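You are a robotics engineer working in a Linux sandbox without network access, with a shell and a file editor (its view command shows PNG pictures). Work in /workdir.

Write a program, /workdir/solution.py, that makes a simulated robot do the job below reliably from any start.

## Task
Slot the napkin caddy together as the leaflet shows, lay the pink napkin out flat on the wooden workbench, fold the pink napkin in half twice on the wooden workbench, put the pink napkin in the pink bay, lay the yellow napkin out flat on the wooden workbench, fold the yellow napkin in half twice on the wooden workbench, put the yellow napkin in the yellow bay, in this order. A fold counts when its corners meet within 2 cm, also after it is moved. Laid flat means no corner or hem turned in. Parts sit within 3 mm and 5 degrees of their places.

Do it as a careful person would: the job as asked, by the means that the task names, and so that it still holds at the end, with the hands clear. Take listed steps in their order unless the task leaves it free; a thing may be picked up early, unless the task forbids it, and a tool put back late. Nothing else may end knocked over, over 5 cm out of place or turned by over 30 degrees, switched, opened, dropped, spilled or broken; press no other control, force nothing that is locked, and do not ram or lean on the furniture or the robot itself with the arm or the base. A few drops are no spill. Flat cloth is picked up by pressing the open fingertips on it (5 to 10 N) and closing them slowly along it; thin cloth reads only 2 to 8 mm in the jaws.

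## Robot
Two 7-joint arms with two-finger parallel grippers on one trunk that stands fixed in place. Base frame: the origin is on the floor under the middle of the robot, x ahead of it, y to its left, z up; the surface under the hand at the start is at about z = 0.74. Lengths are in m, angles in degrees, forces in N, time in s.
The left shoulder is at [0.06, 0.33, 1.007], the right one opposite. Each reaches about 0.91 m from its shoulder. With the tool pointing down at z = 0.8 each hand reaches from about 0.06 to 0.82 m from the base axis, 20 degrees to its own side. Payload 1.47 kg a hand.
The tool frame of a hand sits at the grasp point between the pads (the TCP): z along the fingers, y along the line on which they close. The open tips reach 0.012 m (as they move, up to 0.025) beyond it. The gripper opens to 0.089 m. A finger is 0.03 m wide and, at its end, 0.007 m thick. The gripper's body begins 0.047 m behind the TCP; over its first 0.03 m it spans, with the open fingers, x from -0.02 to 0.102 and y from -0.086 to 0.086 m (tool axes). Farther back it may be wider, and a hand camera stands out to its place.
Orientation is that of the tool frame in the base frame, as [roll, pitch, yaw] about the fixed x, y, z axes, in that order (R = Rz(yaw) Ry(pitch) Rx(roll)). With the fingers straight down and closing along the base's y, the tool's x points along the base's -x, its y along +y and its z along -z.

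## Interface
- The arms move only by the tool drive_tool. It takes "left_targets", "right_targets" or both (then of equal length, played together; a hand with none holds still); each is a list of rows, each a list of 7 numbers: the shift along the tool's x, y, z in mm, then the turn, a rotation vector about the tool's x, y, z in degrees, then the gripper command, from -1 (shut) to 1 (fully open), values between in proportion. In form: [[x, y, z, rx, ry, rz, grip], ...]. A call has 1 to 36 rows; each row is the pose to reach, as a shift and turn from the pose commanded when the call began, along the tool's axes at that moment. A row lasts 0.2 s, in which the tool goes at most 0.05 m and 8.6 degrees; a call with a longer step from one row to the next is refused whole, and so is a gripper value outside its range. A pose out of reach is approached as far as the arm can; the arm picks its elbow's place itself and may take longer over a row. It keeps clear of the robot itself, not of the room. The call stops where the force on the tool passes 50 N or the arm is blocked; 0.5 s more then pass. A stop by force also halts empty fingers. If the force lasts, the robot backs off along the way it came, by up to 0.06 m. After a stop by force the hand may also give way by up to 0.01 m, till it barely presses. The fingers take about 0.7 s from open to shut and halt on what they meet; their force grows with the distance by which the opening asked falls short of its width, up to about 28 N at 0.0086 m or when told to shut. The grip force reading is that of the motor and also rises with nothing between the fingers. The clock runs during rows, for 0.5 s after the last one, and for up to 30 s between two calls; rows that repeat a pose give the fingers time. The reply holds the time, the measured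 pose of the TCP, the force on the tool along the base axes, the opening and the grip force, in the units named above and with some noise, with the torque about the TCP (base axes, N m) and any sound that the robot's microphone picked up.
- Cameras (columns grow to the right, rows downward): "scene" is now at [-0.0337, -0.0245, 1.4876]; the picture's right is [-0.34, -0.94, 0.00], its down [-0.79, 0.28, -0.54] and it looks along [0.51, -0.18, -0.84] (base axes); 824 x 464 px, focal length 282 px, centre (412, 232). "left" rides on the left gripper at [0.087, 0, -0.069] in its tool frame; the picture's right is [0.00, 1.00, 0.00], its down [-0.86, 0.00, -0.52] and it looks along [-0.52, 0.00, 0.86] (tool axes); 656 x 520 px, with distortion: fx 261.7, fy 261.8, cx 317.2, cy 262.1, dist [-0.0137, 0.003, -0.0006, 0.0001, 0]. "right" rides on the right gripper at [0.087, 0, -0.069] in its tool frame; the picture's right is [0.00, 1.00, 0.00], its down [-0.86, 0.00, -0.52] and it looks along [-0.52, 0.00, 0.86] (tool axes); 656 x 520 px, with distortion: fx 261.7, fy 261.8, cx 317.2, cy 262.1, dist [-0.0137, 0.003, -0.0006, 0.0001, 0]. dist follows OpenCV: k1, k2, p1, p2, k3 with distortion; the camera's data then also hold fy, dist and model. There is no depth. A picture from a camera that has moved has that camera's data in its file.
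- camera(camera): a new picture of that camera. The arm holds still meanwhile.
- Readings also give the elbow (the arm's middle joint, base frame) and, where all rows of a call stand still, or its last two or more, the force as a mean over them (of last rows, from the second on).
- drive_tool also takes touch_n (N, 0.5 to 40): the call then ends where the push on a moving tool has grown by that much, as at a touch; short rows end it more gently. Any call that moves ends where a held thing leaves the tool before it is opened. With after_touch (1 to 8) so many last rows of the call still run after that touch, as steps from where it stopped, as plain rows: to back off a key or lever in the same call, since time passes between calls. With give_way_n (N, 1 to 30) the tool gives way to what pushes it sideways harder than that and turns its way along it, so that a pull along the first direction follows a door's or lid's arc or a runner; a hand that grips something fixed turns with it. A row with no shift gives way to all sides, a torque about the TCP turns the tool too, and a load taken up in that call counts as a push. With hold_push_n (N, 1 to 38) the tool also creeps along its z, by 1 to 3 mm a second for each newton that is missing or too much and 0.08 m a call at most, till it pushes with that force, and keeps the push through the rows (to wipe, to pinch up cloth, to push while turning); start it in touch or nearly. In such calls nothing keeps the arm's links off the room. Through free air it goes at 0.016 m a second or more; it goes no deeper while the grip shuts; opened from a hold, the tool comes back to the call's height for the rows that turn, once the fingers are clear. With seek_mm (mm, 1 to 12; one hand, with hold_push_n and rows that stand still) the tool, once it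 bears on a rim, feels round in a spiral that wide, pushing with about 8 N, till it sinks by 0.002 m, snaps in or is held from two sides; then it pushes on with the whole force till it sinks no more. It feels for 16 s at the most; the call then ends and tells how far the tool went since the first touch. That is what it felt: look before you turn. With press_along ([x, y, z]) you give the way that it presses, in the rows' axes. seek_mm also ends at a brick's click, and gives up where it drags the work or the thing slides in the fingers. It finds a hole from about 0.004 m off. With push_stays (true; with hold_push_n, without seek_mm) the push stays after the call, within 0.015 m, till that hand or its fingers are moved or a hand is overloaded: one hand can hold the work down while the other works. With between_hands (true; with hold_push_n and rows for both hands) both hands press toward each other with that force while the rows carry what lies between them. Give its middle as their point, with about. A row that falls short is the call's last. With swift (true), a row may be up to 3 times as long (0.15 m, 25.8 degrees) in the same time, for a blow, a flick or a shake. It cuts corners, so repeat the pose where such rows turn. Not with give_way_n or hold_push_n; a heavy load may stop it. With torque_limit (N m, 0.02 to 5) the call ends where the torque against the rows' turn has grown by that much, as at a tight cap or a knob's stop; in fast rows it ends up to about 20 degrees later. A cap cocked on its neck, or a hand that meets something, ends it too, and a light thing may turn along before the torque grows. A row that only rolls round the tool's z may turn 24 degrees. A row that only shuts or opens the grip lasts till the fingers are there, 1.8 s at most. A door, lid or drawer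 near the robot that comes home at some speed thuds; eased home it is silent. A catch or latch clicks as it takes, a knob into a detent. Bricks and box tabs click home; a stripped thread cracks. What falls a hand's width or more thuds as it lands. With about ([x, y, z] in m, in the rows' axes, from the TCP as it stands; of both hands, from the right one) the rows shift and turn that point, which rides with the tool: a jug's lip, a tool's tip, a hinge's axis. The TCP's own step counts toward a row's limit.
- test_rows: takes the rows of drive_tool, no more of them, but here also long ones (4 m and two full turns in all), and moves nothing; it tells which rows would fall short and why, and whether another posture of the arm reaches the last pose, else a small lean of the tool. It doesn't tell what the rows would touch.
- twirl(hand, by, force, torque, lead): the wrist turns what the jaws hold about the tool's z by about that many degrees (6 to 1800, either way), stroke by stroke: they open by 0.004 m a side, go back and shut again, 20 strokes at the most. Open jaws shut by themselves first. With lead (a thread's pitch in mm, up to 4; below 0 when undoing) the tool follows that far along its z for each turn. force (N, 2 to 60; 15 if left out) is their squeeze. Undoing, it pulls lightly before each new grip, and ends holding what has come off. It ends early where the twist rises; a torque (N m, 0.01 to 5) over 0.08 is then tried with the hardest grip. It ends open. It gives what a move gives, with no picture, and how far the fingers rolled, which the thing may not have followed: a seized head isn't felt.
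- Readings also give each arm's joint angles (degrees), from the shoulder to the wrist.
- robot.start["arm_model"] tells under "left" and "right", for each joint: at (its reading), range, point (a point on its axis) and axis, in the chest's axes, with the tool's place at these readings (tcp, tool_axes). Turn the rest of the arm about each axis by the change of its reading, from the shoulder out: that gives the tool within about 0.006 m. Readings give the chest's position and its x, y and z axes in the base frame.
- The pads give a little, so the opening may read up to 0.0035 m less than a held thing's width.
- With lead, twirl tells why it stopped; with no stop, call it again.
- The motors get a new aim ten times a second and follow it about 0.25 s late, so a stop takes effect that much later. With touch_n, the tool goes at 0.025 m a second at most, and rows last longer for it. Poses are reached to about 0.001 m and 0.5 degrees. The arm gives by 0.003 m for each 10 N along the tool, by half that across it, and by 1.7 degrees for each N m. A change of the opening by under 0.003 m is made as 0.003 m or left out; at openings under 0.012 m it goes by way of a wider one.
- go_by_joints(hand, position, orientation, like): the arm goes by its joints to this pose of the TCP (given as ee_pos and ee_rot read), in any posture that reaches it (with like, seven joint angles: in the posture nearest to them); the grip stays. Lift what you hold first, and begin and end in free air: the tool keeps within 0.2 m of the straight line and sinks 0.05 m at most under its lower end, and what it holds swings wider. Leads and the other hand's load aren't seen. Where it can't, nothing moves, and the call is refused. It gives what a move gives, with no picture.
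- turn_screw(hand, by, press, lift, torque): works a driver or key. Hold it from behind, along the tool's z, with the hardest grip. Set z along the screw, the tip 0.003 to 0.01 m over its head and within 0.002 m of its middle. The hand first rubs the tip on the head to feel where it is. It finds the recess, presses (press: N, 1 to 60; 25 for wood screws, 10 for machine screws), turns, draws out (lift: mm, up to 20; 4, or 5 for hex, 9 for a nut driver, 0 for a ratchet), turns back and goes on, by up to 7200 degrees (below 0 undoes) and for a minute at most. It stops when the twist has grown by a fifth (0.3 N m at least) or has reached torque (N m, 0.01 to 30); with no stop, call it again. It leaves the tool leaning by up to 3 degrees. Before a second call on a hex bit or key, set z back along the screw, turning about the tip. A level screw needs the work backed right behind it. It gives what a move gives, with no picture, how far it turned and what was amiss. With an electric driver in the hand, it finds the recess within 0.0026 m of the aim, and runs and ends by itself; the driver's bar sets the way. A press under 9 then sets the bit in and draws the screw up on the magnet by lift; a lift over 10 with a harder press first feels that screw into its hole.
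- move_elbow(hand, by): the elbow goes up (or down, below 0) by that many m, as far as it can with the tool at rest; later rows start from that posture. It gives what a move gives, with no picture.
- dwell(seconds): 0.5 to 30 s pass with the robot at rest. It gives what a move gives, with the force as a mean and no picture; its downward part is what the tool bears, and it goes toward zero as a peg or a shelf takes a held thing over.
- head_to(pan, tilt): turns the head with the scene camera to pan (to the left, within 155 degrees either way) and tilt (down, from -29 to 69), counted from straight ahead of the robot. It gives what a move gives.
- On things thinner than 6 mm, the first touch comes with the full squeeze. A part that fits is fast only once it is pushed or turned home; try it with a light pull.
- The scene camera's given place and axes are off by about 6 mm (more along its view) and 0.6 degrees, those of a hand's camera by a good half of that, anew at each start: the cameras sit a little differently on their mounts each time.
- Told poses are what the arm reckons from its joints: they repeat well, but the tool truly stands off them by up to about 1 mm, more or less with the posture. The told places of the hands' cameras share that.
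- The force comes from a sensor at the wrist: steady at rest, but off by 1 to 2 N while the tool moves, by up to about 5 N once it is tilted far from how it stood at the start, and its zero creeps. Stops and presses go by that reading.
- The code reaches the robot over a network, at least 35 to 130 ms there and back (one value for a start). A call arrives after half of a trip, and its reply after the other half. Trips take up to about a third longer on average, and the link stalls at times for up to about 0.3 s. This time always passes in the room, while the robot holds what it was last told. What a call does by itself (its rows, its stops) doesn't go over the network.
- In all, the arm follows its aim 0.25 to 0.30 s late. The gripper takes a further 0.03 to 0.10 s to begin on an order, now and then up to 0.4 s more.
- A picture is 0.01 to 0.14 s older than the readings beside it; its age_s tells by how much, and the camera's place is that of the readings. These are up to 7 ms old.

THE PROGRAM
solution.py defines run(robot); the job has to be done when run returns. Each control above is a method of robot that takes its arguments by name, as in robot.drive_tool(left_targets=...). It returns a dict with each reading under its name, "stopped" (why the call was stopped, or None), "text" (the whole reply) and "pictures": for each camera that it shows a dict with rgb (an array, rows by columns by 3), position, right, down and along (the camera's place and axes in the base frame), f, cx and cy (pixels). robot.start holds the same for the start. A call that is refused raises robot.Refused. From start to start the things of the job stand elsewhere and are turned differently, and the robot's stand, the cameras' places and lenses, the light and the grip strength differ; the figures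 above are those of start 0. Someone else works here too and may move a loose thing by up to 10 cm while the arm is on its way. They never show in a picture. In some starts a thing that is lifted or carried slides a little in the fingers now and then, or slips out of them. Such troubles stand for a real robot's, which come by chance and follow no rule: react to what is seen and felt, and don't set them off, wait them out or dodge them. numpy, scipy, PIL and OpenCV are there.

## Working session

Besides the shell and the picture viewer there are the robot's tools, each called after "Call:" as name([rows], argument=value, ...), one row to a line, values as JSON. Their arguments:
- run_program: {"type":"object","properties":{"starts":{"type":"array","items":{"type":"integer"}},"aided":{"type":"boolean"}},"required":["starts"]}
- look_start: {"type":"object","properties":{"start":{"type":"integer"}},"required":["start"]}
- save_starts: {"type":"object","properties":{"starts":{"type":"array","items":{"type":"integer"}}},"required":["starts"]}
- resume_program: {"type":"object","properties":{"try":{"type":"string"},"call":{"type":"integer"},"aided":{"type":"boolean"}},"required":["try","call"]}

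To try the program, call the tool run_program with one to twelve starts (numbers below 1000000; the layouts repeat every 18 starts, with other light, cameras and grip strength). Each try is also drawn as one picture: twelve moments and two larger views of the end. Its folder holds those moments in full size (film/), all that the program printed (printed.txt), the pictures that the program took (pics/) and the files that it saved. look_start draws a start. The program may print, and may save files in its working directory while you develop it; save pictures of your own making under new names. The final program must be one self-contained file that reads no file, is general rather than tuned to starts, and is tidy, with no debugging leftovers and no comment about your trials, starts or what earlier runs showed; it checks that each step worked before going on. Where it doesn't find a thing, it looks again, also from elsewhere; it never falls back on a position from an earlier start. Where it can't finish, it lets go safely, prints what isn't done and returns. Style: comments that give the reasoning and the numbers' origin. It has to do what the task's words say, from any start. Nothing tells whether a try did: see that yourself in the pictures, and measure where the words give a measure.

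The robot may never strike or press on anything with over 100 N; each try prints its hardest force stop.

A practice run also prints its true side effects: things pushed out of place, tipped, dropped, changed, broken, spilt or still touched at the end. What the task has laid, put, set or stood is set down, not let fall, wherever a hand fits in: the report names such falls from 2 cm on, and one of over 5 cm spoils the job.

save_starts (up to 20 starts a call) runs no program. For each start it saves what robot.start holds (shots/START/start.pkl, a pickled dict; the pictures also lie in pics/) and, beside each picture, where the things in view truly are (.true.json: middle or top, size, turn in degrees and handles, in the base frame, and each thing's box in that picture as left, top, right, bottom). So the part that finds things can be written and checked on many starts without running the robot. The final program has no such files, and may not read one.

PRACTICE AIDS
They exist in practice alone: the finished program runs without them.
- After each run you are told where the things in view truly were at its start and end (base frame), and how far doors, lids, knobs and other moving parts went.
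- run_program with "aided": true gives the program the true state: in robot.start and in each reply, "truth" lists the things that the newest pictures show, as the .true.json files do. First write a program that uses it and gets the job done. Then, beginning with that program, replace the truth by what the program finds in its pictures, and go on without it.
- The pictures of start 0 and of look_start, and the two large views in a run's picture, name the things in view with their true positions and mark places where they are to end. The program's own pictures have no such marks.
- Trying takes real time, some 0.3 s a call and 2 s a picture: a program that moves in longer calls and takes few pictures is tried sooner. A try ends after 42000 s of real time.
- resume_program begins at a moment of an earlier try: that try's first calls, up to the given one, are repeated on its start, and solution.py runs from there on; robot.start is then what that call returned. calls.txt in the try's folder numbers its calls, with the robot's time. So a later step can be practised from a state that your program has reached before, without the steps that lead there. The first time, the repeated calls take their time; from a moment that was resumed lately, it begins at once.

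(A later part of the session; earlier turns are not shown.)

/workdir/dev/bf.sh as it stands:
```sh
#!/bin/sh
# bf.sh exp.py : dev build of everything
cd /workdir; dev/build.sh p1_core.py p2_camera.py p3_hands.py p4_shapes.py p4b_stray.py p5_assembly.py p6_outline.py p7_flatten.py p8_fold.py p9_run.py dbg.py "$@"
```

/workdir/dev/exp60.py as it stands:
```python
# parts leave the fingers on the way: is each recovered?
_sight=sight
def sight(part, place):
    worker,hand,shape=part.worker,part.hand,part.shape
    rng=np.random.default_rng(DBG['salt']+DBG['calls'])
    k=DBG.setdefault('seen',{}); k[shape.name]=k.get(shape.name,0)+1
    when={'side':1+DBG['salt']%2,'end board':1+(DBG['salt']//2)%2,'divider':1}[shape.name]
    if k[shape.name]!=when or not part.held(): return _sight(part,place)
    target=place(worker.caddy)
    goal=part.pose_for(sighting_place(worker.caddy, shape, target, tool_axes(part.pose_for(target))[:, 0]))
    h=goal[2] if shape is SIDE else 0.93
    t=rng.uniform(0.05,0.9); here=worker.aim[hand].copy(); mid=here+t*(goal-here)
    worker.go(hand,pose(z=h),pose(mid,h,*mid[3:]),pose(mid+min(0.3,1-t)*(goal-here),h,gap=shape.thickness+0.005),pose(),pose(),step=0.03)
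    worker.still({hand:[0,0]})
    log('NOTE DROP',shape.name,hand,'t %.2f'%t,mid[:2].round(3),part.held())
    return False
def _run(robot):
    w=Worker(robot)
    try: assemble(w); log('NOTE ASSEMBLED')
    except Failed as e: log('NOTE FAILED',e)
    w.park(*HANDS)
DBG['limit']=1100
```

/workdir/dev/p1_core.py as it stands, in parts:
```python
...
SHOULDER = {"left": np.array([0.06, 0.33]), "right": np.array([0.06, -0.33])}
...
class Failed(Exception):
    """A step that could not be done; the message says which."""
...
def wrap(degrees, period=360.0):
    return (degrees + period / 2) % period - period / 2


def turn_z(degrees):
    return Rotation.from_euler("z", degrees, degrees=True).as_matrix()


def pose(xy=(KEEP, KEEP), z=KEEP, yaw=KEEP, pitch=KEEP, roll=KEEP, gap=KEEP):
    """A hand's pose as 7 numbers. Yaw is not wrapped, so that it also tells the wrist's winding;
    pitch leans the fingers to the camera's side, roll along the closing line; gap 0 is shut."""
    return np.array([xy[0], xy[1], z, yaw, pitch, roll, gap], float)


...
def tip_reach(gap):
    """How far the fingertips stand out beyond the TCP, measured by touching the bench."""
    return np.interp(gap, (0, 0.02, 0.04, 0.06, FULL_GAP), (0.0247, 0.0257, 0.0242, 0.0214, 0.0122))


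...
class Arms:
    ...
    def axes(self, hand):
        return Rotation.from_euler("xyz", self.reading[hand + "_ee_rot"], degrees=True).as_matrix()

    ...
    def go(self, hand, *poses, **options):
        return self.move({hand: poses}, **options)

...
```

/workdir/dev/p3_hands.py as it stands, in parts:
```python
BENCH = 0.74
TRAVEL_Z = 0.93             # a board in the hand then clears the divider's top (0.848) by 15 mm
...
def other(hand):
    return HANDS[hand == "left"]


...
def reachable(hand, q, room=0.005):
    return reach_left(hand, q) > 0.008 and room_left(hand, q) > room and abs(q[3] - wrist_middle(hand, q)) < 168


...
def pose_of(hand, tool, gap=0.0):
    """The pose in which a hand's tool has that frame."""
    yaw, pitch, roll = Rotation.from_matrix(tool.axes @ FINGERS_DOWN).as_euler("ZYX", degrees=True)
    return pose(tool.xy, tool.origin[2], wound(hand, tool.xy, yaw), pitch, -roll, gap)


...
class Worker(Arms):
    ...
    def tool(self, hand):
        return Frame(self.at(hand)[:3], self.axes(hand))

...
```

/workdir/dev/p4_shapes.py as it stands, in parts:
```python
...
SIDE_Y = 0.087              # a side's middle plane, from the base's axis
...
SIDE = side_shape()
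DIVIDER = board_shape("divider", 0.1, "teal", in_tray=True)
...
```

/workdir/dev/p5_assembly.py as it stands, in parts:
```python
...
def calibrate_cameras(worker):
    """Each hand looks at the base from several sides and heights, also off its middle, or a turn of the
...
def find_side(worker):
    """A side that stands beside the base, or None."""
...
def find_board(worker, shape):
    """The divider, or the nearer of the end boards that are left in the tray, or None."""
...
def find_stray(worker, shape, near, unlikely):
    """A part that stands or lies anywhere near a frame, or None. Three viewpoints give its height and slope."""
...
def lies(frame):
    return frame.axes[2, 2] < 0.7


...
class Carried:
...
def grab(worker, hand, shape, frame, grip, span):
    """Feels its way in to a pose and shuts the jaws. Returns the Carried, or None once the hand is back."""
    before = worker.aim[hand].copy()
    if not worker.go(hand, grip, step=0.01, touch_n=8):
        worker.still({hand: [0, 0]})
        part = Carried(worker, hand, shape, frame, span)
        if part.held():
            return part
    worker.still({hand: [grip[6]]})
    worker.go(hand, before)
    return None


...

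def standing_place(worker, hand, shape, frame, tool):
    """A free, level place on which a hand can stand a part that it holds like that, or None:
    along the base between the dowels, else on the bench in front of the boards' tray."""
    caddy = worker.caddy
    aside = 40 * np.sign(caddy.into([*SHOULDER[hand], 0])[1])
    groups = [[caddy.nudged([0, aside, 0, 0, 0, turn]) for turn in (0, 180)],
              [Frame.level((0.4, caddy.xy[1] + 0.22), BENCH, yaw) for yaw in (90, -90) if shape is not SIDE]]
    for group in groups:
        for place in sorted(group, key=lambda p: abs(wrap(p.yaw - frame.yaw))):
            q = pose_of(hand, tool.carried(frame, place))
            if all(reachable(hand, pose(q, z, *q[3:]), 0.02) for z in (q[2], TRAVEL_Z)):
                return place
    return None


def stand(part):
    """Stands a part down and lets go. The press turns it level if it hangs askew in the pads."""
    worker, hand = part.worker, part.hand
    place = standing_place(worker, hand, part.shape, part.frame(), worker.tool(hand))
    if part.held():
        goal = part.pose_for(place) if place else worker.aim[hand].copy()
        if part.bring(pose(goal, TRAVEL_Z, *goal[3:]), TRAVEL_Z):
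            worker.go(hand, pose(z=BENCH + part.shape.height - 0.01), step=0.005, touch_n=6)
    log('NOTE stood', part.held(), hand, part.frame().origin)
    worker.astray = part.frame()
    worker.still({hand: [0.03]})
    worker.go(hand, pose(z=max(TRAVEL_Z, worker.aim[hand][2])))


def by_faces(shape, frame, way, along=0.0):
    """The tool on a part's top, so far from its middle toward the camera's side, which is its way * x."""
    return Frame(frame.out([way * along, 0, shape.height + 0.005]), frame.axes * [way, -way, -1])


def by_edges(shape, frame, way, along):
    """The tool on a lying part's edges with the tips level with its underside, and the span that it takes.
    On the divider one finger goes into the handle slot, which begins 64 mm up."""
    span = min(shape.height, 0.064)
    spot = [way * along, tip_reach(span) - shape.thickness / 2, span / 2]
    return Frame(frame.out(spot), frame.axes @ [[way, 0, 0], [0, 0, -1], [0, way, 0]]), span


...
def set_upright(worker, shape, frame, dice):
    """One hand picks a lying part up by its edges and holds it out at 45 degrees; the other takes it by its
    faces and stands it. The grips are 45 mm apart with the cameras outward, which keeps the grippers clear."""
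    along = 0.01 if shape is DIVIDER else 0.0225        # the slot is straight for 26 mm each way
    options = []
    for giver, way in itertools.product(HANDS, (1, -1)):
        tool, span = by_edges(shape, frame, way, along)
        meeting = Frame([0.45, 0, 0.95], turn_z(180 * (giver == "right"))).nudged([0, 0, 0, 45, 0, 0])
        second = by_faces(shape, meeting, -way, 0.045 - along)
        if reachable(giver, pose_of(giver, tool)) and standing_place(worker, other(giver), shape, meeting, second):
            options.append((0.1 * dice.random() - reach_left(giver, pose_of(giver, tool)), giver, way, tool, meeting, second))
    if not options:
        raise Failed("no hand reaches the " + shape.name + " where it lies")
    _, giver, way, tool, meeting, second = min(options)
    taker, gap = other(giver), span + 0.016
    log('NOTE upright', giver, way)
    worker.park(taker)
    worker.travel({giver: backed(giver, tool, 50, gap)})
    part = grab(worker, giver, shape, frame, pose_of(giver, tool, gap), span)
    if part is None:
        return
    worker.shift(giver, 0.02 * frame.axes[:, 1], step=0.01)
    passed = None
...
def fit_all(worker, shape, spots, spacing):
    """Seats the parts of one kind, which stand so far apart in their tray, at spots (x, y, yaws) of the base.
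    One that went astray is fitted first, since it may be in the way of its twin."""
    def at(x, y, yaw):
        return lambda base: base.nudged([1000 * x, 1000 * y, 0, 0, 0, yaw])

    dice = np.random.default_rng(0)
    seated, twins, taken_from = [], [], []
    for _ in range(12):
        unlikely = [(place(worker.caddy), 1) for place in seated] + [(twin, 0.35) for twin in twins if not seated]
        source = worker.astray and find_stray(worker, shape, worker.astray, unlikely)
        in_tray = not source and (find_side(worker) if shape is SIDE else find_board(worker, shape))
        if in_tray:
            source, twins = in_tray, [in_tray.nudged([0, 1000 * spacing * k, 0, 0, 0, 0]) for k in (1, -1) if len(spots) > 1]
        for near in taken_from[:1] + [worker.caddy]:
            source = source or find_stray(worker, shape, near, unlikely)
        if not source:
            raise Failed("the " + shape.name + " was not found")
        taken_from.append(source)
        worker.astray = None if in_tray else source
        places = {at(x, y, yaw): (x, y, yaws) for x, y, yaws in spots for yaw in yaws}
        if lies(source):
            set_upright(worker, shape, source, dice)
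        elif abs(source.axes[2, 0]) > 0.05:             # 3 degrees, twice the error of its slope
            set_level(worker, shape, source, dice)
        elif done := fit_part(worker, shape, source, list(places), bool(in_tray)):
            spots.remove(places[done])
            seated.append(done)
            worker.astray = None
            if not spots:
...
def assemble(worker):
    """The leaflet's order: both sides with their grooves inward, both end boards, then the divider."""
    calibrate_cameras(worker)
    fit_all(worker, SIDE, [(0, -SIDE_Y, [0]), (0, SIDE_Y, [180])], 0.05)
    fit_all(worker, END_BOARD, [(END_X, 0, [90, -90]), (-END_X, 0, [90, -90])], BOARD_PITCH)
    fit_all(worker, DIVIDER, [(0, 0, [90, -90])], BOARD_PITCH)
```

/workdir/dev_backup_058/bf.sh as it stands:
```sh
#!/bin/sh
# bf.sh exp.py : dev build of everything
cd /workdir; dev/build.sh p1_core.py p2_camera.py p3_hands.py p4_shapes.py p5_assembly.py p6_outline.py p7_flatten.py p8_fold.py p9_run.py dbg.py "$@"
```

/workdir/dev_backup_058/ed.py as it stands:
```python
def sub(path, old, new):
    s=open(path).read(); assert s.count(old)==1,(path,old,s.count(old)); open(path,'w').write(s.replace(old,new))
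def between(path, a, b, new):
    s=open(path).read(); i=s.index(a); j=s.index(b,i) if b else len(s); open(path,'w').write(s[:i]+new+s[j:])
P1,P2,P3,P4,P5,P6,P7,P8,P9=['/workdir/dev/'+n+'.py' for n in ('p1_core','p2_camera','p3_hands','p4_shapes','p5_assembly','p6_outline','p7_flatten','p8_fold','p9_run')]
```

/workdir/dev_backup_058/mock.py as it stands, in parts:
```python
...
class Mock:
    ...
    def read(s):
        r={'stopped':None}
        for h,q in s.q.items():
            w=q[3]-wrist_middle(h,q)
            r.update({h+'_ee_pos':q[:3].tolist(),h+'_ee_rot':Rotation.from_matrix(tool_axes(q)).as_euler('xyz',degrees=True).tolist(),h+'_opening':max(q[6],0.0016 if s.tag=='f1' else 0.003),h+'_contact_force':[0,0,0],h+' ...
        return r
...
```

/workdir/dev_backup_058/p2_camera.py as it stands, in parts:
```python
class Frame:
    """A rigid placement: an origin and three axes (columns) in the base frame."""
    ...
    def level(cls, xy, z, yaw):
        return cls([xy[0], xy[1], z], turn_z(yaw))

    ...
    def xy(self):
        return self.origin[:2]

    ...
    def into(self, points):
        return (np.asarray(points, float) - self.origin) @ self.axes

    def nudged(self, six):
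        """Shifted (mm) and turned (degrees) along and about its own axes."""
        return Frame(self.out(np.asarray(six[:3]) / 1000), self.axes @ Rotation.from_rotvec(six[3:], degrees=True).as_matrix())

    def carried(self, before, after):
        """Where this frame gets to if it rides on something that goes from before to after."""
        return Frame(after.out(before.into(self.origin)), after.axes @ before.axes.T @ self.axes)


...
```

```bash
cd /workdir; python3 - <<'EOF'
exec(open('/workdir/dev/ed.py').read())
sub(P5,'''    if not worker.go(hand, grip, step=0.01, touch_n=8):
        worker.still''','''    worker.go(hand, grip, step=0.01, touch_n=8)
    if np.linalg.norm(worker.aim[hand][:3] - grip[:3]) < 0.011:         # a finger that lands on the part stops sooner
        worker.still''')
between(P5,'def standing_place','def stand(part','''def standing_place(worker, hand, frame, tool):
    """A free, level place on which a hand can stand a part that it holds like that, or None: along the base
    between the dowels, else on the bench in front of the boards' tray, aslant so that a side has room."""
    caddy = worker.caddy
    on_base = caddy.nudged([0, 40 * np.sign(caddy.into([*SHOULDER[hand], 0])[1]), 0, 0, 0, 0])
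    for spot in (on_base, Frame.level((0.38, caddy.xy[1] + 0.275), BENCH, 120)):
        for place in sorted((spot, spot.nudged([0, 0, 0, 0, 0, 180])), key=lambda p: abs(wrap(p.yaw - frame.yaw))):
            q = pose_of(hand, tool.carried(frame, place))
            if all(reachable(hand, pose(q, z, *q[3:]), 0.02) for z in (q[2], TRAVEL_Z)):
                return place
    return None


''')
sub(P5,'standing_place(worker, hand, part.shape, part.frame()','standing_place(worker, hand, part.frame()')
sub(P5,'standing_place(worker, hand, shape, frame, tool):\n            options','standing_place(worker, hand, frame, tool):\n            options')
sub(P5,'''reachable(giver, pose_of(giver, tool)) and standing_place(worker, other(giver), shape, meeting, second):''','''reachable(giver, pose_of(giver, tool)):''')
sub(P5,'''        meeting = Frame([0.45, 0, 0.95], turn_z(180 * (giver == "right"))).nudged([0, 0, 0, 45, 0, 0])
        second = by_faces(shape, meeting, -way, 0.045 - along)
''','')
sub(P5,'''giver, way, tool, meeting, second))''','''giver, way, tool))''')
sub(P5,'''    _, giver, way, tool, meeting, second = min(options)
''','''    _, giver, way, tool = min(options)
    meeting = Frame([0.45, 0, 0.95], turn_z(180 * (giver == "right"))).nudged([0, 0, 0, 45, 0, 0])
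    second = by_faces(shape, meeting, -way, 0.045 - along)
''')
sub(P5,'''    along = 0.01 if shape is DIVIDER else 0.0225        # the slot is straight for 26 mm each way
''','''    along = 0.01 if shape is DIVIDER else 0.0225        # the slot is straight for 26 mm each way
    # The lower finger needs the hand as upright as may be. The pads turn a part by themselves up to its diagonal.
    most = 0.6 * np.degrees(shape.thickness / shape.height)
    middle = frame.nudged([0, 0, 500 * shape.height, np.clip(np.degrees(frame.axes[2, 2]), -most, most), 0, 0])
    frame = middle.nudged([0, 0, -500 * shape.height, 0, 0, 0])
''')
sub(P5,'''tip_reach(span) - shape.thickness / 2, span / 2]''','''tip_reach(span) - shape.thickness / 2 - 0.001, span / 2]''')
sub(P5,'''with the tips level with its underside''','''with the tips just below its underside''')
between(P5,'''    dice = np.random.default_rng(0)
    seated''','''        places = {at(x''','''    dice = np.random.default_rng(0)
    seated, twins, seen = [], [], []
    for attempt in range(12):
        unlikely = [(place(worker.caddy), 1) for place in seated] + [(twin, 0.35) for twin in twins if not seated]
        blocked = len(spots) > 1 and len(seen) > 2 and lies(seen[-1]) and lies(seen[-2])       # maybe by the twin
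        source = not blocked and worker.astray and find_stray(worker, shape, worker.astray, unlikely)
        in_tray = not source and (find_side(worker) if shape is SIDE else find_board(worker, shape))
        if in_tray:
            source, twins = in_tray, [in_tray.nudged([0, 1000 * spacing * k, 0, 0, 0, 0]) for k in (1, -1) if len(spots) > 1]
        for near in seen[-2:] + [worker.caddy]:
            source = source or find_stray(worker, shape, near, unlikely)
        if not source:
            raise Failed("the " + shape.name + " was not found")
        seen.append(source)
        worker.astray = None if in_tray else source
''')
sub(P5,'for attempt in range(12):\n        unlikely','for _ in range(12):\n        unlikely')
sub('/workdir/dev/exp60.py',"try: assemble(w); log","try: calibrate_cameras(w); fit_all(w, SIDE, [(0, -SIDE_Y, [0]), (0, SIDE_Y, [180])], 0.05); log")
sub('/workdir/dev/exp60.py',"rng.uniform(0.05,0.9)","rng.uniform(0.05,0.6)")
sub('/workdir/dev/exp60.py',"=1100","=450")
EOF
dev/bf.sh exp60.py; sed -n '/^def set_upright/,/^def check_top/p' dev/p5_assembly.py
```

```text
def set_upright(worker, shape, frame, dice):
    """One hand picks a lying part up by its edges and holds it out at 45 degrees; the other takes it by its
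    faces and stands it. The grips are 45 mm apart with the cameras outward, which keeps the grippers clear."""
    along = 0.01 if shape is DIVIDER else 0.0225        # the slot is straight for 26 mm each way
    # The lower finger needs the hand as upright as may be. The pads turn a part by themselves up to its diagonal.
    most = 0.6 * np.degrees(shape.thickness / shape.height)
    middle = frame.nudged([0, 0, 500 * shape.height, np.clip(np.degrees(frame.axes[2, 2]), -most, most), 0, 0])
    frame = middle.nudged([0, 0, -500 * shape.height, 0, 0, 0])
    options = []
    for giver, way in itertools.product(HANDS, (1, -1)):
        tool, span = by_edges(shape, frame, way, along)
        if reachable(giver, pose_of(giver, tool)):
            options.append((0.1 * dice.random() - reach_left(giver, pose_of(giver, tool)), giver, way, tool))
    if not options:
        raise Failed("no hand reaches the " + shape.name + " where it lies")
    _, giver, way, tool = min(options)
    meeting = Frame([0.45, 0, 0.95], turn_z(180 * (giver == "right"))).nudged([0, 0, 0, 45, 0, 0])
    second = by_faces(shape, meeting, -way, 0.045 - along)
    taker, gap = other(giver), span + 0.016
    log('NOTE upright', giver, way)
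    worker.park(taker)
    worker.travel({giver: backed(giver, tool, 50, gap)})
    part = grab(worker, giver, shape, frame, pose_of(giver, tool, gap), span)
    if part is None:
        return
    worker.shift(giver, 0.02 * frame.axes[:, 1], step=0.01)
    passed = None
    if part.held() and part.bring(part.pose_for(meeting), TRAVEL_Z):
        worker.travel({taker: backed(taker, second, 130, 0.03)})
        worker.go(taker, backed(taker, second, 45, 0.03))
        passed = grab(worker, taker, shape, meeting, pose_of(taker, second, 0.03), shape.thickness)
        log('NOTE passed', bool(worker.picture('scene')) and bool(passed), part.held(), 'v%d' % DBG['n'])
    if not passed and part.held():          # it is laid back
        worker.park(taker)
        part.bring(backed(giver, tool, 30, 0), TRAVEL_Z)
        worker.go(giver, pose_of(giver, tool), step=0.005, touch_n=5)
    worker.astray = part.frame()
    worker.still({giver: [gap]})
    worker.go(giver, backed(giver, worker.tool(giver), 80, gap))
    worker.park(giver)
    if passed:
        stand(passed)


def check_top(worker, hand, shape, place):
```

Call:
run_program(starts=[0,2,4,8,9,13], aided=true)

```text
start 0: the program ran to its end; ended at 455 s after 250 calls; force stops 0; side effects: none; picture: runs/061_start0/film.png
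truly, at the start (base frame, m): caddy side middle [0.473, -0.596, 0.762], turned -88.0 degrees; caddy side middle [0.471, -0.546, 0.762], turned 92.0 degrees; caddy end board middle [0.615, -0.133, 0.776], turned -97.0 degrees; caddy end board middle [0.674, -0.14, 0.776], turned -97.0 degrees; caddy divider middle [0.734, -0.148, 0.796], turned -97.0 degrees; pink napkin middle [0.435, 0.223, 0.755], its own corners [[0.406, 0.239, 0.749], [0.371, 0.152, 0.75], [0.509, 0.192, 0.741], [0.485, 0.332, 0.719]], 32% lying open; wooden workbench top [0.648, -0.46, 0.74], turned -90.0 degrees; pink bay top [0.389, -0.39, 0.748], turned -90.0 degrees; yellow napkin middle [0.672, 0.172, 0.76], its own corners [[0.677, 0.279, 0.743], [0.652, 0.215, 0.741], [0.625, 0.058, 0.741], [0.714, 0.198, 0.767]], 20% lying open; yellow bay top [0.556, -0.39, 0.748], turned -90.0 degrees; napkin caddy middle [0.473, -0.39, 0.756], turned -90.0 degrees; board tray middle [0.674, -0.14, 0.751], turned -97.0 degrees; narrow tray middle [0.472, -0.571, 0.747], turned -88.0 degrees
truly, at the end (base frame, m): caddy side middle [0.473, -0.446, 0.764], turned -93.0 degrees; caddy side middle [0.471, -0.459, 0.756], turned 87.0 degrees; caddy end board middle [0.615, -0.133, 0.776], turned -97.0 degrees; caddy end board middle [0.674, -0.14, 0.776], turned -97.0 degrees; caddy divider middle [0.734, -0.148, 0.796], turned -97.0 degrees; pink napkin middle [0.435, 0.223, 0.755], its own corners [[0.406, 0.239, 0.749], [0.371, 0.152, 0.75], [0.509, 0.192, 0.741], [0.485, 0.332, 0.719]], 32% lying open; wooden workbench top [0.648, -0.46, 0.74], turned -90.0 degrees; pink bay top [0.395, -0.355, 0.748], turned -93.0 degrees; yellow napkin middle [0.672, 0.172, 0.76], its own corners [[0.677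, 0.279, 0.743], [0.652, 0.215, 0.741], [0.625, 0.058, 0.741], [0.714, 0.198, 0.767]], 20% lying open; yellow bay top [0.562, -0.365, 0.748], turned -93.0 degrees; narrow tray middle [0.472, -0.571, 0.747], turned -88.0 degrees; napkin caddy middle [0.478, -0.36, 0.756], turned -93.0 degrees

start 2: the program ran to its end; ended at 280 s after 160 calls; force stops 0; side effects: none; picture: runs/061_start2/film.png
truly, at the start (base frame, m): caddy side middle [0.497, -0.35, 0.762], turned -92.0 degrees; caddy side middle [0.498, -0.3, 0.762], turned 88.0 degrees; caddy end board middle [0.596, 0.091, 0.776], turned -96.0 degrees; caddy end board middle [0.655, 0.085, 0.776], turned -96.0 degrees; caddy divider middle [0.715, 0.079, 0.796], turned -96.0 degrees; pink napkin middle [0.417, 0.412, 0.76], its own corners [[0.404, 0.396, 0.748], [0.34, 0.342, 0.742], [0.463, 0.373, 0.741], [0.469, 0.506, 0.741]], 25% lying open; wooden workbench top [0.648, -0.21, 0.74], turned -90.0 degrees; pink bay top [0.389, -0.14, 0.748], turned -90.0 degrees; yellow napkin middle [0.631, 0.355, 0.757], its own corners [[0.664, 0.46, 0.754], [0.644, 0.394, 0.741], [0.56, 0.293, 0.741], [0.672, 0.395, 0.759]], 21% lying open; yellow bay top [0.556, -0.14, 0.748], turned -90.0 degrees; napkin caddy middle [0.473, -0.14, 0.756], turned -90.0 degrees; narrow tray middle [0.498, -0.325, 0.747], turned -92.0 degrees
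truly, at the end (base frame, m): caddy side middle [0.475, -0.222, 0.764], turned -90.0 degrees; caddy side middle [0.474, -0.048, 0.764], turned 90.0 degrees; caddy end board middle [0.596, 0.091, 0.776], turned -96.0 degrees; caddy end board middle [0.655, 0.085, 0.776], turned -96.0 degrees; caddy divider middle [0.715, 0.079, 0.796], turned -96.0 degrees; pink napkin middle [0.417, 0.412, 0.76], its own corners [[0.404, 0.396, 0.748], [0.34, 0.342, 0.742], [0.463, 0.373, 0.741], [0.469, 0.506, 0.741]], 25% lying open; wooden workbench top [0.648, -0.21, 0.74], turned -90.0 degrees; pink bay top [0.391, -0.136, 0.748], turned -90.0 degrees; yellow napkin middle [0.631, 0.355, 0.757], its own corners [[0.664, 0.46, 0.754], [0.644, 0.394, 0.741], [0.56, 0.293, 0.741], [0.672, 0.395, 0.759]], 21% lying open; yellow bay top [0.558, -0.136, 0.748], turned -90.0 degrees; narrow tray middle [0.498, -0.326, 0.747], turned -92.0 degrees

start 4: the program ran to its end; ended at 345 s after 197 calls; force stops 0; side effects: none; picture: runs/061_start4/film.png
truly, at the start (base frame, m): caddy side middle [0.495, -0.489, 0.762], turned -97.0 degrees; caddy side middle [0.502, -0.439, 0.762], turned 83.0 degrees; caddy end board middle [0.591, -0.038, 0.776], turned -85.0 degrees; caddy end board middle [0.651, -0.032, 0.776], turned -85.0 degrees; caddy divider middle [0.71, -0.027, 0.796], turned -85.0 degrees; pink napkin middle [0.421, 0.315, 0.758], its own corners [[0.392, 0.321, 0.741], [0.388, 0.233, 0.744], [0.475, 0.303, 0.741], [0.46, 0.403, 0.741]], 28% lying open; wooden workbench top [0.648, -0.36, 0.74], turned -90.0 degrees; pink bay top [0.454, -0.252, 0.748], turned -92.0 degrees; yellow napkin middle [0.653, 0.235, 0.754], its own corners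 [[0.739, 0.311, 0.742], [0.675, 0.286, 0.74], [0.562, 0.127, 0.743], [0.654, 0.273, 0.741]], 31% lying open; yellow bay top [0.621, -0.258, 0.748], turned -92.0 degrees; napkin caddy middle [0.538, -0.255, 0.756], turned -92.0 degrees; narrow tray middle [0.498, -0.464, 0.747], turned -97.0 degrees; board tray middle [0.651, -0.032, 0.751], turned -85.0 degrees
truly, at the end (base frame, m): caddy side middle [0.535, -0.343, 0.764], turned -92.0 degrees; caddy side middle [0.54, -0.168, 0.764], turned 88.0 degrees; caddy end board middle [0.591, -0.038, 0.776], turned -85.0 degrees; caddy end board middle [0.651, -0.032, 0.776], turned -85.0 degrees; caddy divider middle [0.71, -0.027, 0.796], turned -85.0 degrees; pink napkin middle [0.421, 0.315, 0.758], its own corners [[0.392, 0.321, 0.741], [0.388, 0.233, 0.744], [0.475, 0.303, 0.741], [0.46, 0.403, 0.741]], 28% lying open; pink bay top [0.454, -0.253, 0.748], turned -92.0 degrees; yellow napkin middle [0.653, 0.235, 0.754], its own corners [[0.739, 0.311, 0.742], [0.675, 0.286, 0.74], [0.562, 0.127, 0.743], [0.654, 0.273, 0.741]], 31% lying open; yellow bay top [0.621, -0.258, 0.748], turned -92.0 degrees; narrow tray middle [0.498, -0.464, 0.747], turned -97.0 degrees

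start 8: the program ran to its end; ended at 241 s after 145 calls; force stops 0; side effects: none; picture: runs/061_start8/film.png
truly, at the start (base frame, m): caddy side middle [0.443, -0.466, 0.762], turned -78.0 degrees; caddy side middle [0.433, -0.417, 0.762], turned 102.0 degrees; caddy end board middle [0.518, 0.023, 0.776], turned -87.0 degrees; caddy end board middle [0.578, 0.026, 0.776], turned -87.0 degrees; caddy divider middle [0.638, 0.029, 0.796], turned -87.0 degrees; pink napkin middle [0.339, 0.346, 0.754], its own corners [[0.312, 0.355, 0.741], [0.309, 0.287, 0.741], [0.407, 0.301, 0.741], [0.34, 0.477, 0.731]], 35% lying open; wooden workbench top [0.598, -0.31, 0.74], turned -90.0 degrees; pink bay top [0.315, -0.21, 0.748], turned -95.0 degrees; yellow napkin middle [0.577, 0.254, 0.753], its own corners [[0.659, 0.335, 0.749], [0.598, 0.313, 0.741], [0.474, 0.14, 0.742], [0.606, 0.238, 0.751]], 26% lying open; yellow bay top [0.481, -0.224, 0.748], turned -95.0 degrees; napkin caddy middle [0.398, -0.217, 0.756], turned -95.0 degrees; board tray middle [0.578, 0.026, 0.751], turned -87.0 degrees; narrow tray middle [0.438, -0.442, 0.747], turned -78.0 degrees
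truly, at the end (base frame, m): caddy side middle [0.391, -0.303, 0.764], turned -94.0 degrees; caddy side middle [0.405, -0.13, 0.764], turned 85.0 degrees; caddy end board middle [0.518, 0.023, 0.776], turned -87.0 degrees; caddy end board middle [0.578, 0.026, 0.776], turned -87.0 degrees; caddy divider middle [0.638, 0.029, 0.796], turned -87.0 degrees; pink napkin middle [0.339, 0.346, 0.754], its own corners [[0.312, 0.355, 0.741], [0.309, 0.287, 0.741], [0.407, 0.301, 0.741], [0.34, 0.477, 0.731]], 35% lying open; wooden workbench top [0.598, -0.31, 0.74], turned -90.0 degrees; pink bay top [0.315, -0.21, 0.748], turned -95.0 degrees; yellow napkin middle [0.577, 0.254, 0.753], its own corners [[0.659, 0.335, 0.749], [0.598, 0.313, 0.741], [0.474, 0.14, 0.742], [0.606, 0.238, 0.751]], 26% lying open; yellow bay top [0.481, -0.223, 0.748], turned -95.0 degrees; narrow tray middle [0.438, -0.443, 0.747], turned -78.0 degrees; napkin caddy middle [0.398, -0.217, 0.756], turned -95.0 degrees

start 9: the program ran to its end; ended at 320 s after 175 calls; force stops 0; side effects: none; picture: runs/061_start9/film.png
truly, at the start (base frame, m): caddy side middle [0.468, -0.451, 0.762], turned -93.0 degrees; caddy side middle [0.471, -0.401, 0.762], turned 87.0 degrees; caddy end board middle [0.564, -0.002, 0.776], turned -86.0 degrees; caddy end board middle [0.623, 0.002, 0.776], turned -86.0 degrees; caddy divider middle [0.683, 0.005, 0.796], turned -86.0 degrees; pink napkin middle [0.346, 0.275, 0.758], its own corners [[0.335, 0.306, 0.741], [0.301, 0.245, 0.743], [0.395, 0.231, 0.741], [0.406, 0.343, 0.741]], 25% lying open; wooden workbench top [0.598, -0.31, 0.74], turned -90.0 degrees; pink bay top [0.471, -0.232, 0.748], turned -88.0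 degrees; yellow napkin middle [0.566, 0.237, 0.751], its own corners [[0.641, 0.334, 0.742], [0.584, 0.298, 0.741], [0.451, 0.143, 0.741], [0.645, 0.198, 0.742]], 34% lying open; yellow bay top [0.637, -0.224, 0.748], turned -88.0 degrees; napkin caddy middle [0.554, -0.228, 0.756], turned -88.0 degrees; board tray middle [0.623, 0.002, 0.751], turned -86.0 degrees; narrow tray middle [0.469, -0.426, 0.747], turned -93.0 degrees; leaflet middle [0.865, -0.081, 0.873], turned -92.0 degrees
truly, at the end (base frame, m): caddy side middle [0.55, -0.142, 0.764], turned 93.0 degrees; caddy side middle [0.471, -0.401, 0.762], turned 87.0 degrees; caddy end board middle [0.564, -0.002, 0.776], turned -86.0 degrees; caddy end board middle [0.623, 0.002, 0.776], turned -86.0 degrees; caddy divider middle [0.683, 0.005, 0.796], turned -86.0 degrees; pink napkin middle [0.346, 0.275, 0.758], its own corners [[0.335, 0.306, 0.741], [0.301, 0.245, 0.743], [0.395, 0.231, 0.741], [0.406, 0.343, 0.741]], 25% lying open; wooden workbench top [0.598, -0.31, 0.74], turned -90.0 degrees; pink bay top [0.47, -0.233, 0.748], turned -87.0 degrees; yellow napkin middle [0.566, 0.237, 0.751], its own corners [[0.641, 0.334, 0.742], [0.584, 0.298, 0.741], [0.451, 0.143, 0.741], [0.645, 0.198, 0.742]], 34% lying open; yellow bay top [0.637, -0.225, 0.748], turned -87.0 degrees; narrow tray middle [0.469, -0.426, 0.747], turned -93.0 degrees

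start 13: the program ran to its end; ended at 207 s after 126 calls; force stops 0; side effects: none; picture: runs/061_start13/film.png
truly, at the start (base frame, m): caddy side middle [0.496, -0.418, 0.762], turned -95.0 degrees; caddy side middle [0.5, -0.368, 0.762], turned 85.0 degrees; caddy end board middle [0.596, 0.027, 0.776], turned -78.0 degrees; caddy end board middle [0.654, 0.04, 0.776], turned -78.0 degrees; caddy divider middle [0.713, 0.052, 0.796], turned -78.0 degrees; pink napkin middle [0.358, 0.397, 0.757], its own corners [[0.323, 0.418, 0.741], [0.324, 0.327, 0.744], [0.426, 0.416, 0.741], [0.366, 0.498, 0.741]], 27% lying open; wooden workbench top [0.648, -0.26, 0.74], turned -90.0 degrees; pink bay top [0.389, -0.19, 0.748], turned -90.0 degrees; yellow napkin middle [0.614, 0.359, 0.761], its own corners [[0.634, 0.469, 0.753], [0.629, 0.394, 0.741], [0.556, 0.257, 0.741], [0.614, 0.412, 0.778]], 23% lying open; yellow bay top [0.556, -0.19, 0.748], turned -90.0 degrees; napkin caddy middle [0.473, -0.19, 0.756], turned -90.0 degrees; narrow tray middle [0.498, -0.393, 0.747], turned -95.0 degrees; board tray middle [0.654, 0.04, 0.751], turned -78.0 degrees
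truly, at the end (base frame, m): caddy side middle [0.474, -0.277, 0.764], turned -90.0 degrees; caddy side middle [0.474, -0.103, 0.764], turned 90.0 degrees; caddy end board middle [0.596, 0.027, 0.776], turned -78.0 degrees; caddy end board middle [0.654, 0.04, 0.776], turned -78.0 degrees; caddy divider middle [0.713, 0.052, 0.796], turned -78.0 degrees; pink napkin middle [0.358, 0.397, 0.757], its own corners [[0.323, 0.418, 0.741], [0.324, 0.327, 0.744], [0.426, 0.416, 0.741], [0.366, 0.498, 0.741]], 27% lying open; wooden workbench top [0.648, -0.26, 0.74], turned -90.0 degrees; pink bay top [0.39, -0.19, 0.748], turned -90.0 degrees; yellow napkin middle [0.614, 0.359, 0.761], its own corners [[0.634, 0.469, 0.753], [0.629, 0.394, 0.741], [0.556, 0.257, 0.741], [0.614, 0.412, 0.778]], 23% lying open; yellow bay top [0.557, -0.19, 0.748], turned -90.0 degrees; narrow tray middle [0.498, -0.393, 0.747], turned -95.0 degrees
```

```bash
cd /workdir; for s in 0 2 4 8 9 13; do echo == $s; grep -E 'NOTE|GRIP|caught|FAILED|top ' runs/061_start$s/log.txt | cut -c1-220; done; tail -5 runs/061_start9/log.txt | cut -c1-200
```

```text
== 0
[  217   89.1 c49] GRIP side right 180 0
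[  332  128.2 c72] top -1.7000000000000348
[  352  134.2 c77] GRIP side right 0 0
[  393  152.9 c86] NOTE DROP side right t 0.25 [ 0.47  -0.493] False
[  393  152.9 c86] NOTE stood False right [ 0.4697 -0.4312  0.8006]
[  439  172.4 c100] NOTE stray side v22 0.65 [ 0.4752 -0.4805  0.7712] [179.8  -2.2  64.5] [([0.473, -0.477, 0.764], -90.0, 0), ([0.47, -0.492, 0.756], 91.0, 0)]
[  439  172.4 c100] NOTE upright right 1
[  530  207.4 c119] NOTE stray side v26 0.58 [ 0.4751 -0.477   0.7712] [ -0.6   2.5 123.1] [([0.473, -0.475, 0.764], -91.0, 0), ([0.47, -0.487, 0.756], 90.0, 0)]
[  530  207.4 c119] NOTE upright right -1
[  616  243.1 c138] NOTE stray side v30 0.59 [ 0.4753 -0.4732  0.7716] [ -1.2   2.5 122.3] [([0.473, -0.471, 0.764], -91.0, 0), ([0.47, -0.483, 0.756], 89.0, 0)]
[  616  243.1 c138] NOTE upright right -1
[  684  279.6 c157] NOTE stray side v34 0.6 [ 0.475  -0.4688  0.7713] [ -1.7   2.6 119.8] [([0.473, -0.466, 0.764], -91.0, 0), ([0.47, -0.479, 0.756], 89.0, 0)]
[  684  279.6 c157] NOTE upright right -1
[  751  314.8 c176] NOTE stray side v38 0.59 [ 0.4755 -0.4648  0.7721] [177.9  -2.4  58.5] [([0.473, -0.463, 0.764], -92.0, 0), ([0.47, -0.475, 0.756], 88.0, 0)]
[  751  314.8 c176] NOTE upright right 1
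[  816  349.8 c195] NOTE stray side v42 0.57 [ 0.463  -0.4601  0.7704] [ -2.7  -3.1 121.3] [([0.473, -0.458, 0.764], -93.0, 0), ([0.47, -0.47, 0.756], 87.0, 0)]
[  816  349.8 c195] NOTE upright right -1
[  882  385.0 c214] NOTE stray side v46 0.59 [ 0.4749 -0.4566  0.7721] [ -2.5   2.4 120.4] [([0.473, -0.454, 0.764], -92.0, 0), ([0.47, -0.467, 0.756], 88.0, 0)]
[  882  385.0 c214] NOTE upright right -1
[  975  420.7 c233] NOTE stray side v50 0.6 [ 0.4753 -0.4529  0.772 ] [ -3.1   2.4 120.6] [([0.473, -0.45, 0.764], -93.0, 0), ([0.47, -0.463, 0.756], 87.0, 0)]
[  975  420.7 c233] NOTE upright right -1
[ 1057  451.0 c248] NOTE FAILED dev time limit
== 2
[  197   76.5 c49] GRIP side right 0 0
[  235   95.8 c58] NOTE DROP side right t 0.37 [ 0.489 -0.222] False
[  235   95.8 c58] NOTE stood False right [ 0.4819 -0.1591  0.8001]
[  291  116.8 c72] NOTE stray side v19 0.7 [ 0.507  -0.1902  0.7532] [175.6  -0.   89.9] [([0.497, -0.35, 0.762], -92.0, 0), ([0.489, -0.188, 0.754], 120.0, 90)]
[  291  116.8 c72] NOTE upright right 1
[  399  143.5 c84] NOTE passed True True v20
[  450  160.5 c90] NOTE stood True left [ 0.4738 -0.1024  0.7473]
[  506  186.4 c106] NOTE stray side v24 0.65 [ 0.4603 -0.1036  0.7634] [-179.9   -1.8    0. ] [([0.497, -0.35, 0.762], -92.0, 0), ([0.456, -0.103, 0.764], 90.0, 0)]
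[  506  186.4 c106] GRIP side right 0 0
[  622  226.6 c128] top -0.8000000000000229
[  638  233.5 c133] GRIP side right 180 0
[  732  272.8 c156] top -0.8000000000000229
[  735  274.1 c157] NOTE ASSEMBLED
== 4
[  203   79.5 c49] GRIP side right 0 0
[  245   98.8 c58] NOTE DROP side right t 0.43 [ 0.518 -0.338] False
[  245   98.8 c58] NOTE stood False right [ 0.5282 -0.2662  0.8007]
[  295  118.8 c72] NOTE stray side v19 0.72 [ 0.5142 -0.3015  0.7489] [176.3   0.6  89.2] [([0.495, -0.489, 0.762], -97.0, 0), ([0.522, -0.302, 0.754], 57.0, 90)]
[  295  118.8 c72] NOTE upright right -1
[  397  147.0 c85] NOTE passed True True v20
[  487  173.0 c93] NOTE stood True left [0.3802 0.0192 0.7423]
[  555  201.8 c111] NOTE stray side v24 0.62 [ 0.3885 -0.0025  0.7539] [120.2  -0.2   0. ] [([0.495, -0.489, 0.762], -97.0, 0), ([0.382, 0.011, 0.756], 30.0, 0)]
[  555  201.8 c111] GRIP side right 0 0
[  641  237.6 c126] caught [0. 0. 0.] [-1.24 -0.48  0.29] 0 2.7800000000000002 0.06445839103033685
[  660  245.2 c131] caught [-0.61  0.08  0.46] [-0.45 -0.25  0.14] 0 1.38 0.09490281538253452
[  677  252.6 c136] caught [-0.83 -0.88 -0.52] [-1.03 -0.67 -0.3 ] 0 2.06 0.10187991374165592
[  693  260.1 c141] caught [-0.71  0.28  0.8 ] [-0.56  0.05  0.72] 0 2.34 0.11973436286555723
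[  711  267.7 c146] caught [-0.5  -1.33 -0.56] [-0.63 -0.75 -0.15] 0 2.58 0.06905022828657735
[  730  275.5 c151] caught [-0.66 -1.24 -0.94] [-1.11 -1.47 -0.88] 0 3.14 0.10229263846267866
[  774  295.3 c165] top -0.7000000000000339
[  786  300.9 c170] GRIP side right 180 0
[  871  338.5 c193] top -0.6000000000000449
[  873  339.7 c194] NOTE ASSEMBLED
== 8
[  213   79.5 c49] GRIP side right 180 0
[  252   98.2 c58] NOTE DROP side right t 0.05 [ 0.44  -0.457] False
[  252   98.2 c58] NOTE stood False right [ 0.426  -0.3982  0.8   ]
[  298  116.3 c72] NOTE stray side v19 0.72 [ 0.4438 -0.4496  0.7626] [11.5  1.3 -0. ] [([0.44, -0.449, 0.762], -78.0, 0), ([0.433, -0.418, 0.762], 102.0, 0)]
[  298  116.3 c72] GRIP side right 180 0
[  375  148.9 c91] NOTE stray side v23 0.64 [ 0.4367 -0.4509  0.762 ] [11.6 -1.8  0. ] [([0.44, -0.449, 0.762], -78.0, 0), ([0.433, -0.418, 0.762], 102.0, 0)]
[  375  148.9 c91] GRIP side right 180 0
[  494  188.5 c113] top -0.500000000000056
[  512  194.9 c118] GRIP side right 0 0
[  621  233.7 c141] top -0.7000000000000339
[  624  234.9 c142] NOTE ASSEMBLED
== 9
[  207   82.2 c49] GRIP side right 180 0
[  257  101.4 c58] NOTE DROP side right t 0.28 [ 0.492 -0.403] False
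[  257  101.4 c58] NOTE stood False right [ 0.5188 -0.352   0.8007]
[  310  121.3 c72] NOTE stray side v19 0.73 [ 0.4821 -0.3456  0.7468] [ 0.4 -0.  87.8] [([0.497, -0.344, 0.746], -90.0, 90), ([0.471, -0.401, 0.762], 87.0, 0)]
[  310  121.3 c72] NOTE upright right 1
[  426  153.6 c85] NOTE passed True True v20
[  483  172.0 c91] NOTE stood True left [0.3808 0.0463 0.7392]
[  546  200.0 c109] NOTE stray side v24 0.69 [0.3708 0.0609 0.7554] [119.9   1.4   0. ] [([0.373, 0.059, 0.756], 30.0, 0), ([0.471, -0.401, 0.762], 87.0, 0)]
[  546  200.0 c109] GRIP side right 0 0
[  643  238.9 c125] caught [0. 0. 0.] [-0.54 -0.81  0.19] -0.0022 4.75 0.052945319975210604
[  669  248.4 c131] caught [-0.7  -0.08  0.58] [-0.5   0.09  0.63] -0.0022 4.69 0.05140064553381978
[  692  257.8 c137] caught [-0.5  -1.33 -0.56] [-0.34 -0.92 -0.39] -0.0022 4.41 0.02777138901645966
[  711  265.6 c142] caught [-0.5  -1.33 -0.56] [-0.56 -1.31 -0.54] 0 1.6099999999999999 0.03289890627548095
[  735  275.1 c148] caught [-0.57  0.24 -0.13] [-1.01 -0.19 -0.54] -0.0022 4.34 -0.043738212758245056
[  761  284.5 c154] caught [-1.05 -0.73  0.22] [-1.13 -0.59  0.19] -0.0022 4.39 -0.022463723187722807
[  810  305.6 c168] top -0.8000000000000229
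[  825  311.5 c173] NOTE FAILED no hand reaches both the side and its place
== 13
[  203   78.5 c49] GRIP side right 0 0
[  312  118.2 c72] top -0.10000000000010001
[  330  123.9 c77] GRIP side right 180 0
[  384  142.8 c86] NOTE DROP side right t 0.47 [ 0.485 -0.335] False
[  384  142.8 c86] NOTE stood False right [ 0.4787 -0.2821  0.7997]
[  436  161.2 c100] NOTE stray side v22 0.71 [ 0.4808 -0.3215  0.7557] [-2.3 -1.5 -0. ] [([0.484, -0.323, 0.756], -93.0, 0), ([0.473, -0.103, 0.764], 90.0, 0)]
[  436  161.2 c100] GRIP side right 180 0
[  564  200.6 c122] top -0.10000000000010001
[  569  201.8 c123] NOTE ASSEMBLED
[  821  311.5 c173]    pic v026 right
[  825  311.5 c173] side [ 0.4698 -0.4019  0.746 ] 176.93596096617284 263
[  825  311.5 c173] NOTE FAILED no hand reaches both the side and its place
[  834  318.9 c174]    {'hand': 'right', 'position': [0.27, -0.55, 1.0], 'orientation': [180.0, 0.0, 70.00000000000003], 'like': [np.float64(-46.332219853869645), 20, 0, 100, 0, 70, np.float64(-116.33
[  836  320.2 c175]     r[0.2702, -0.5501, 1.0][180.0, 0.2, 69.9] F[-0.41, 0.18, -0.02] o0.0889 j7=-115 
```

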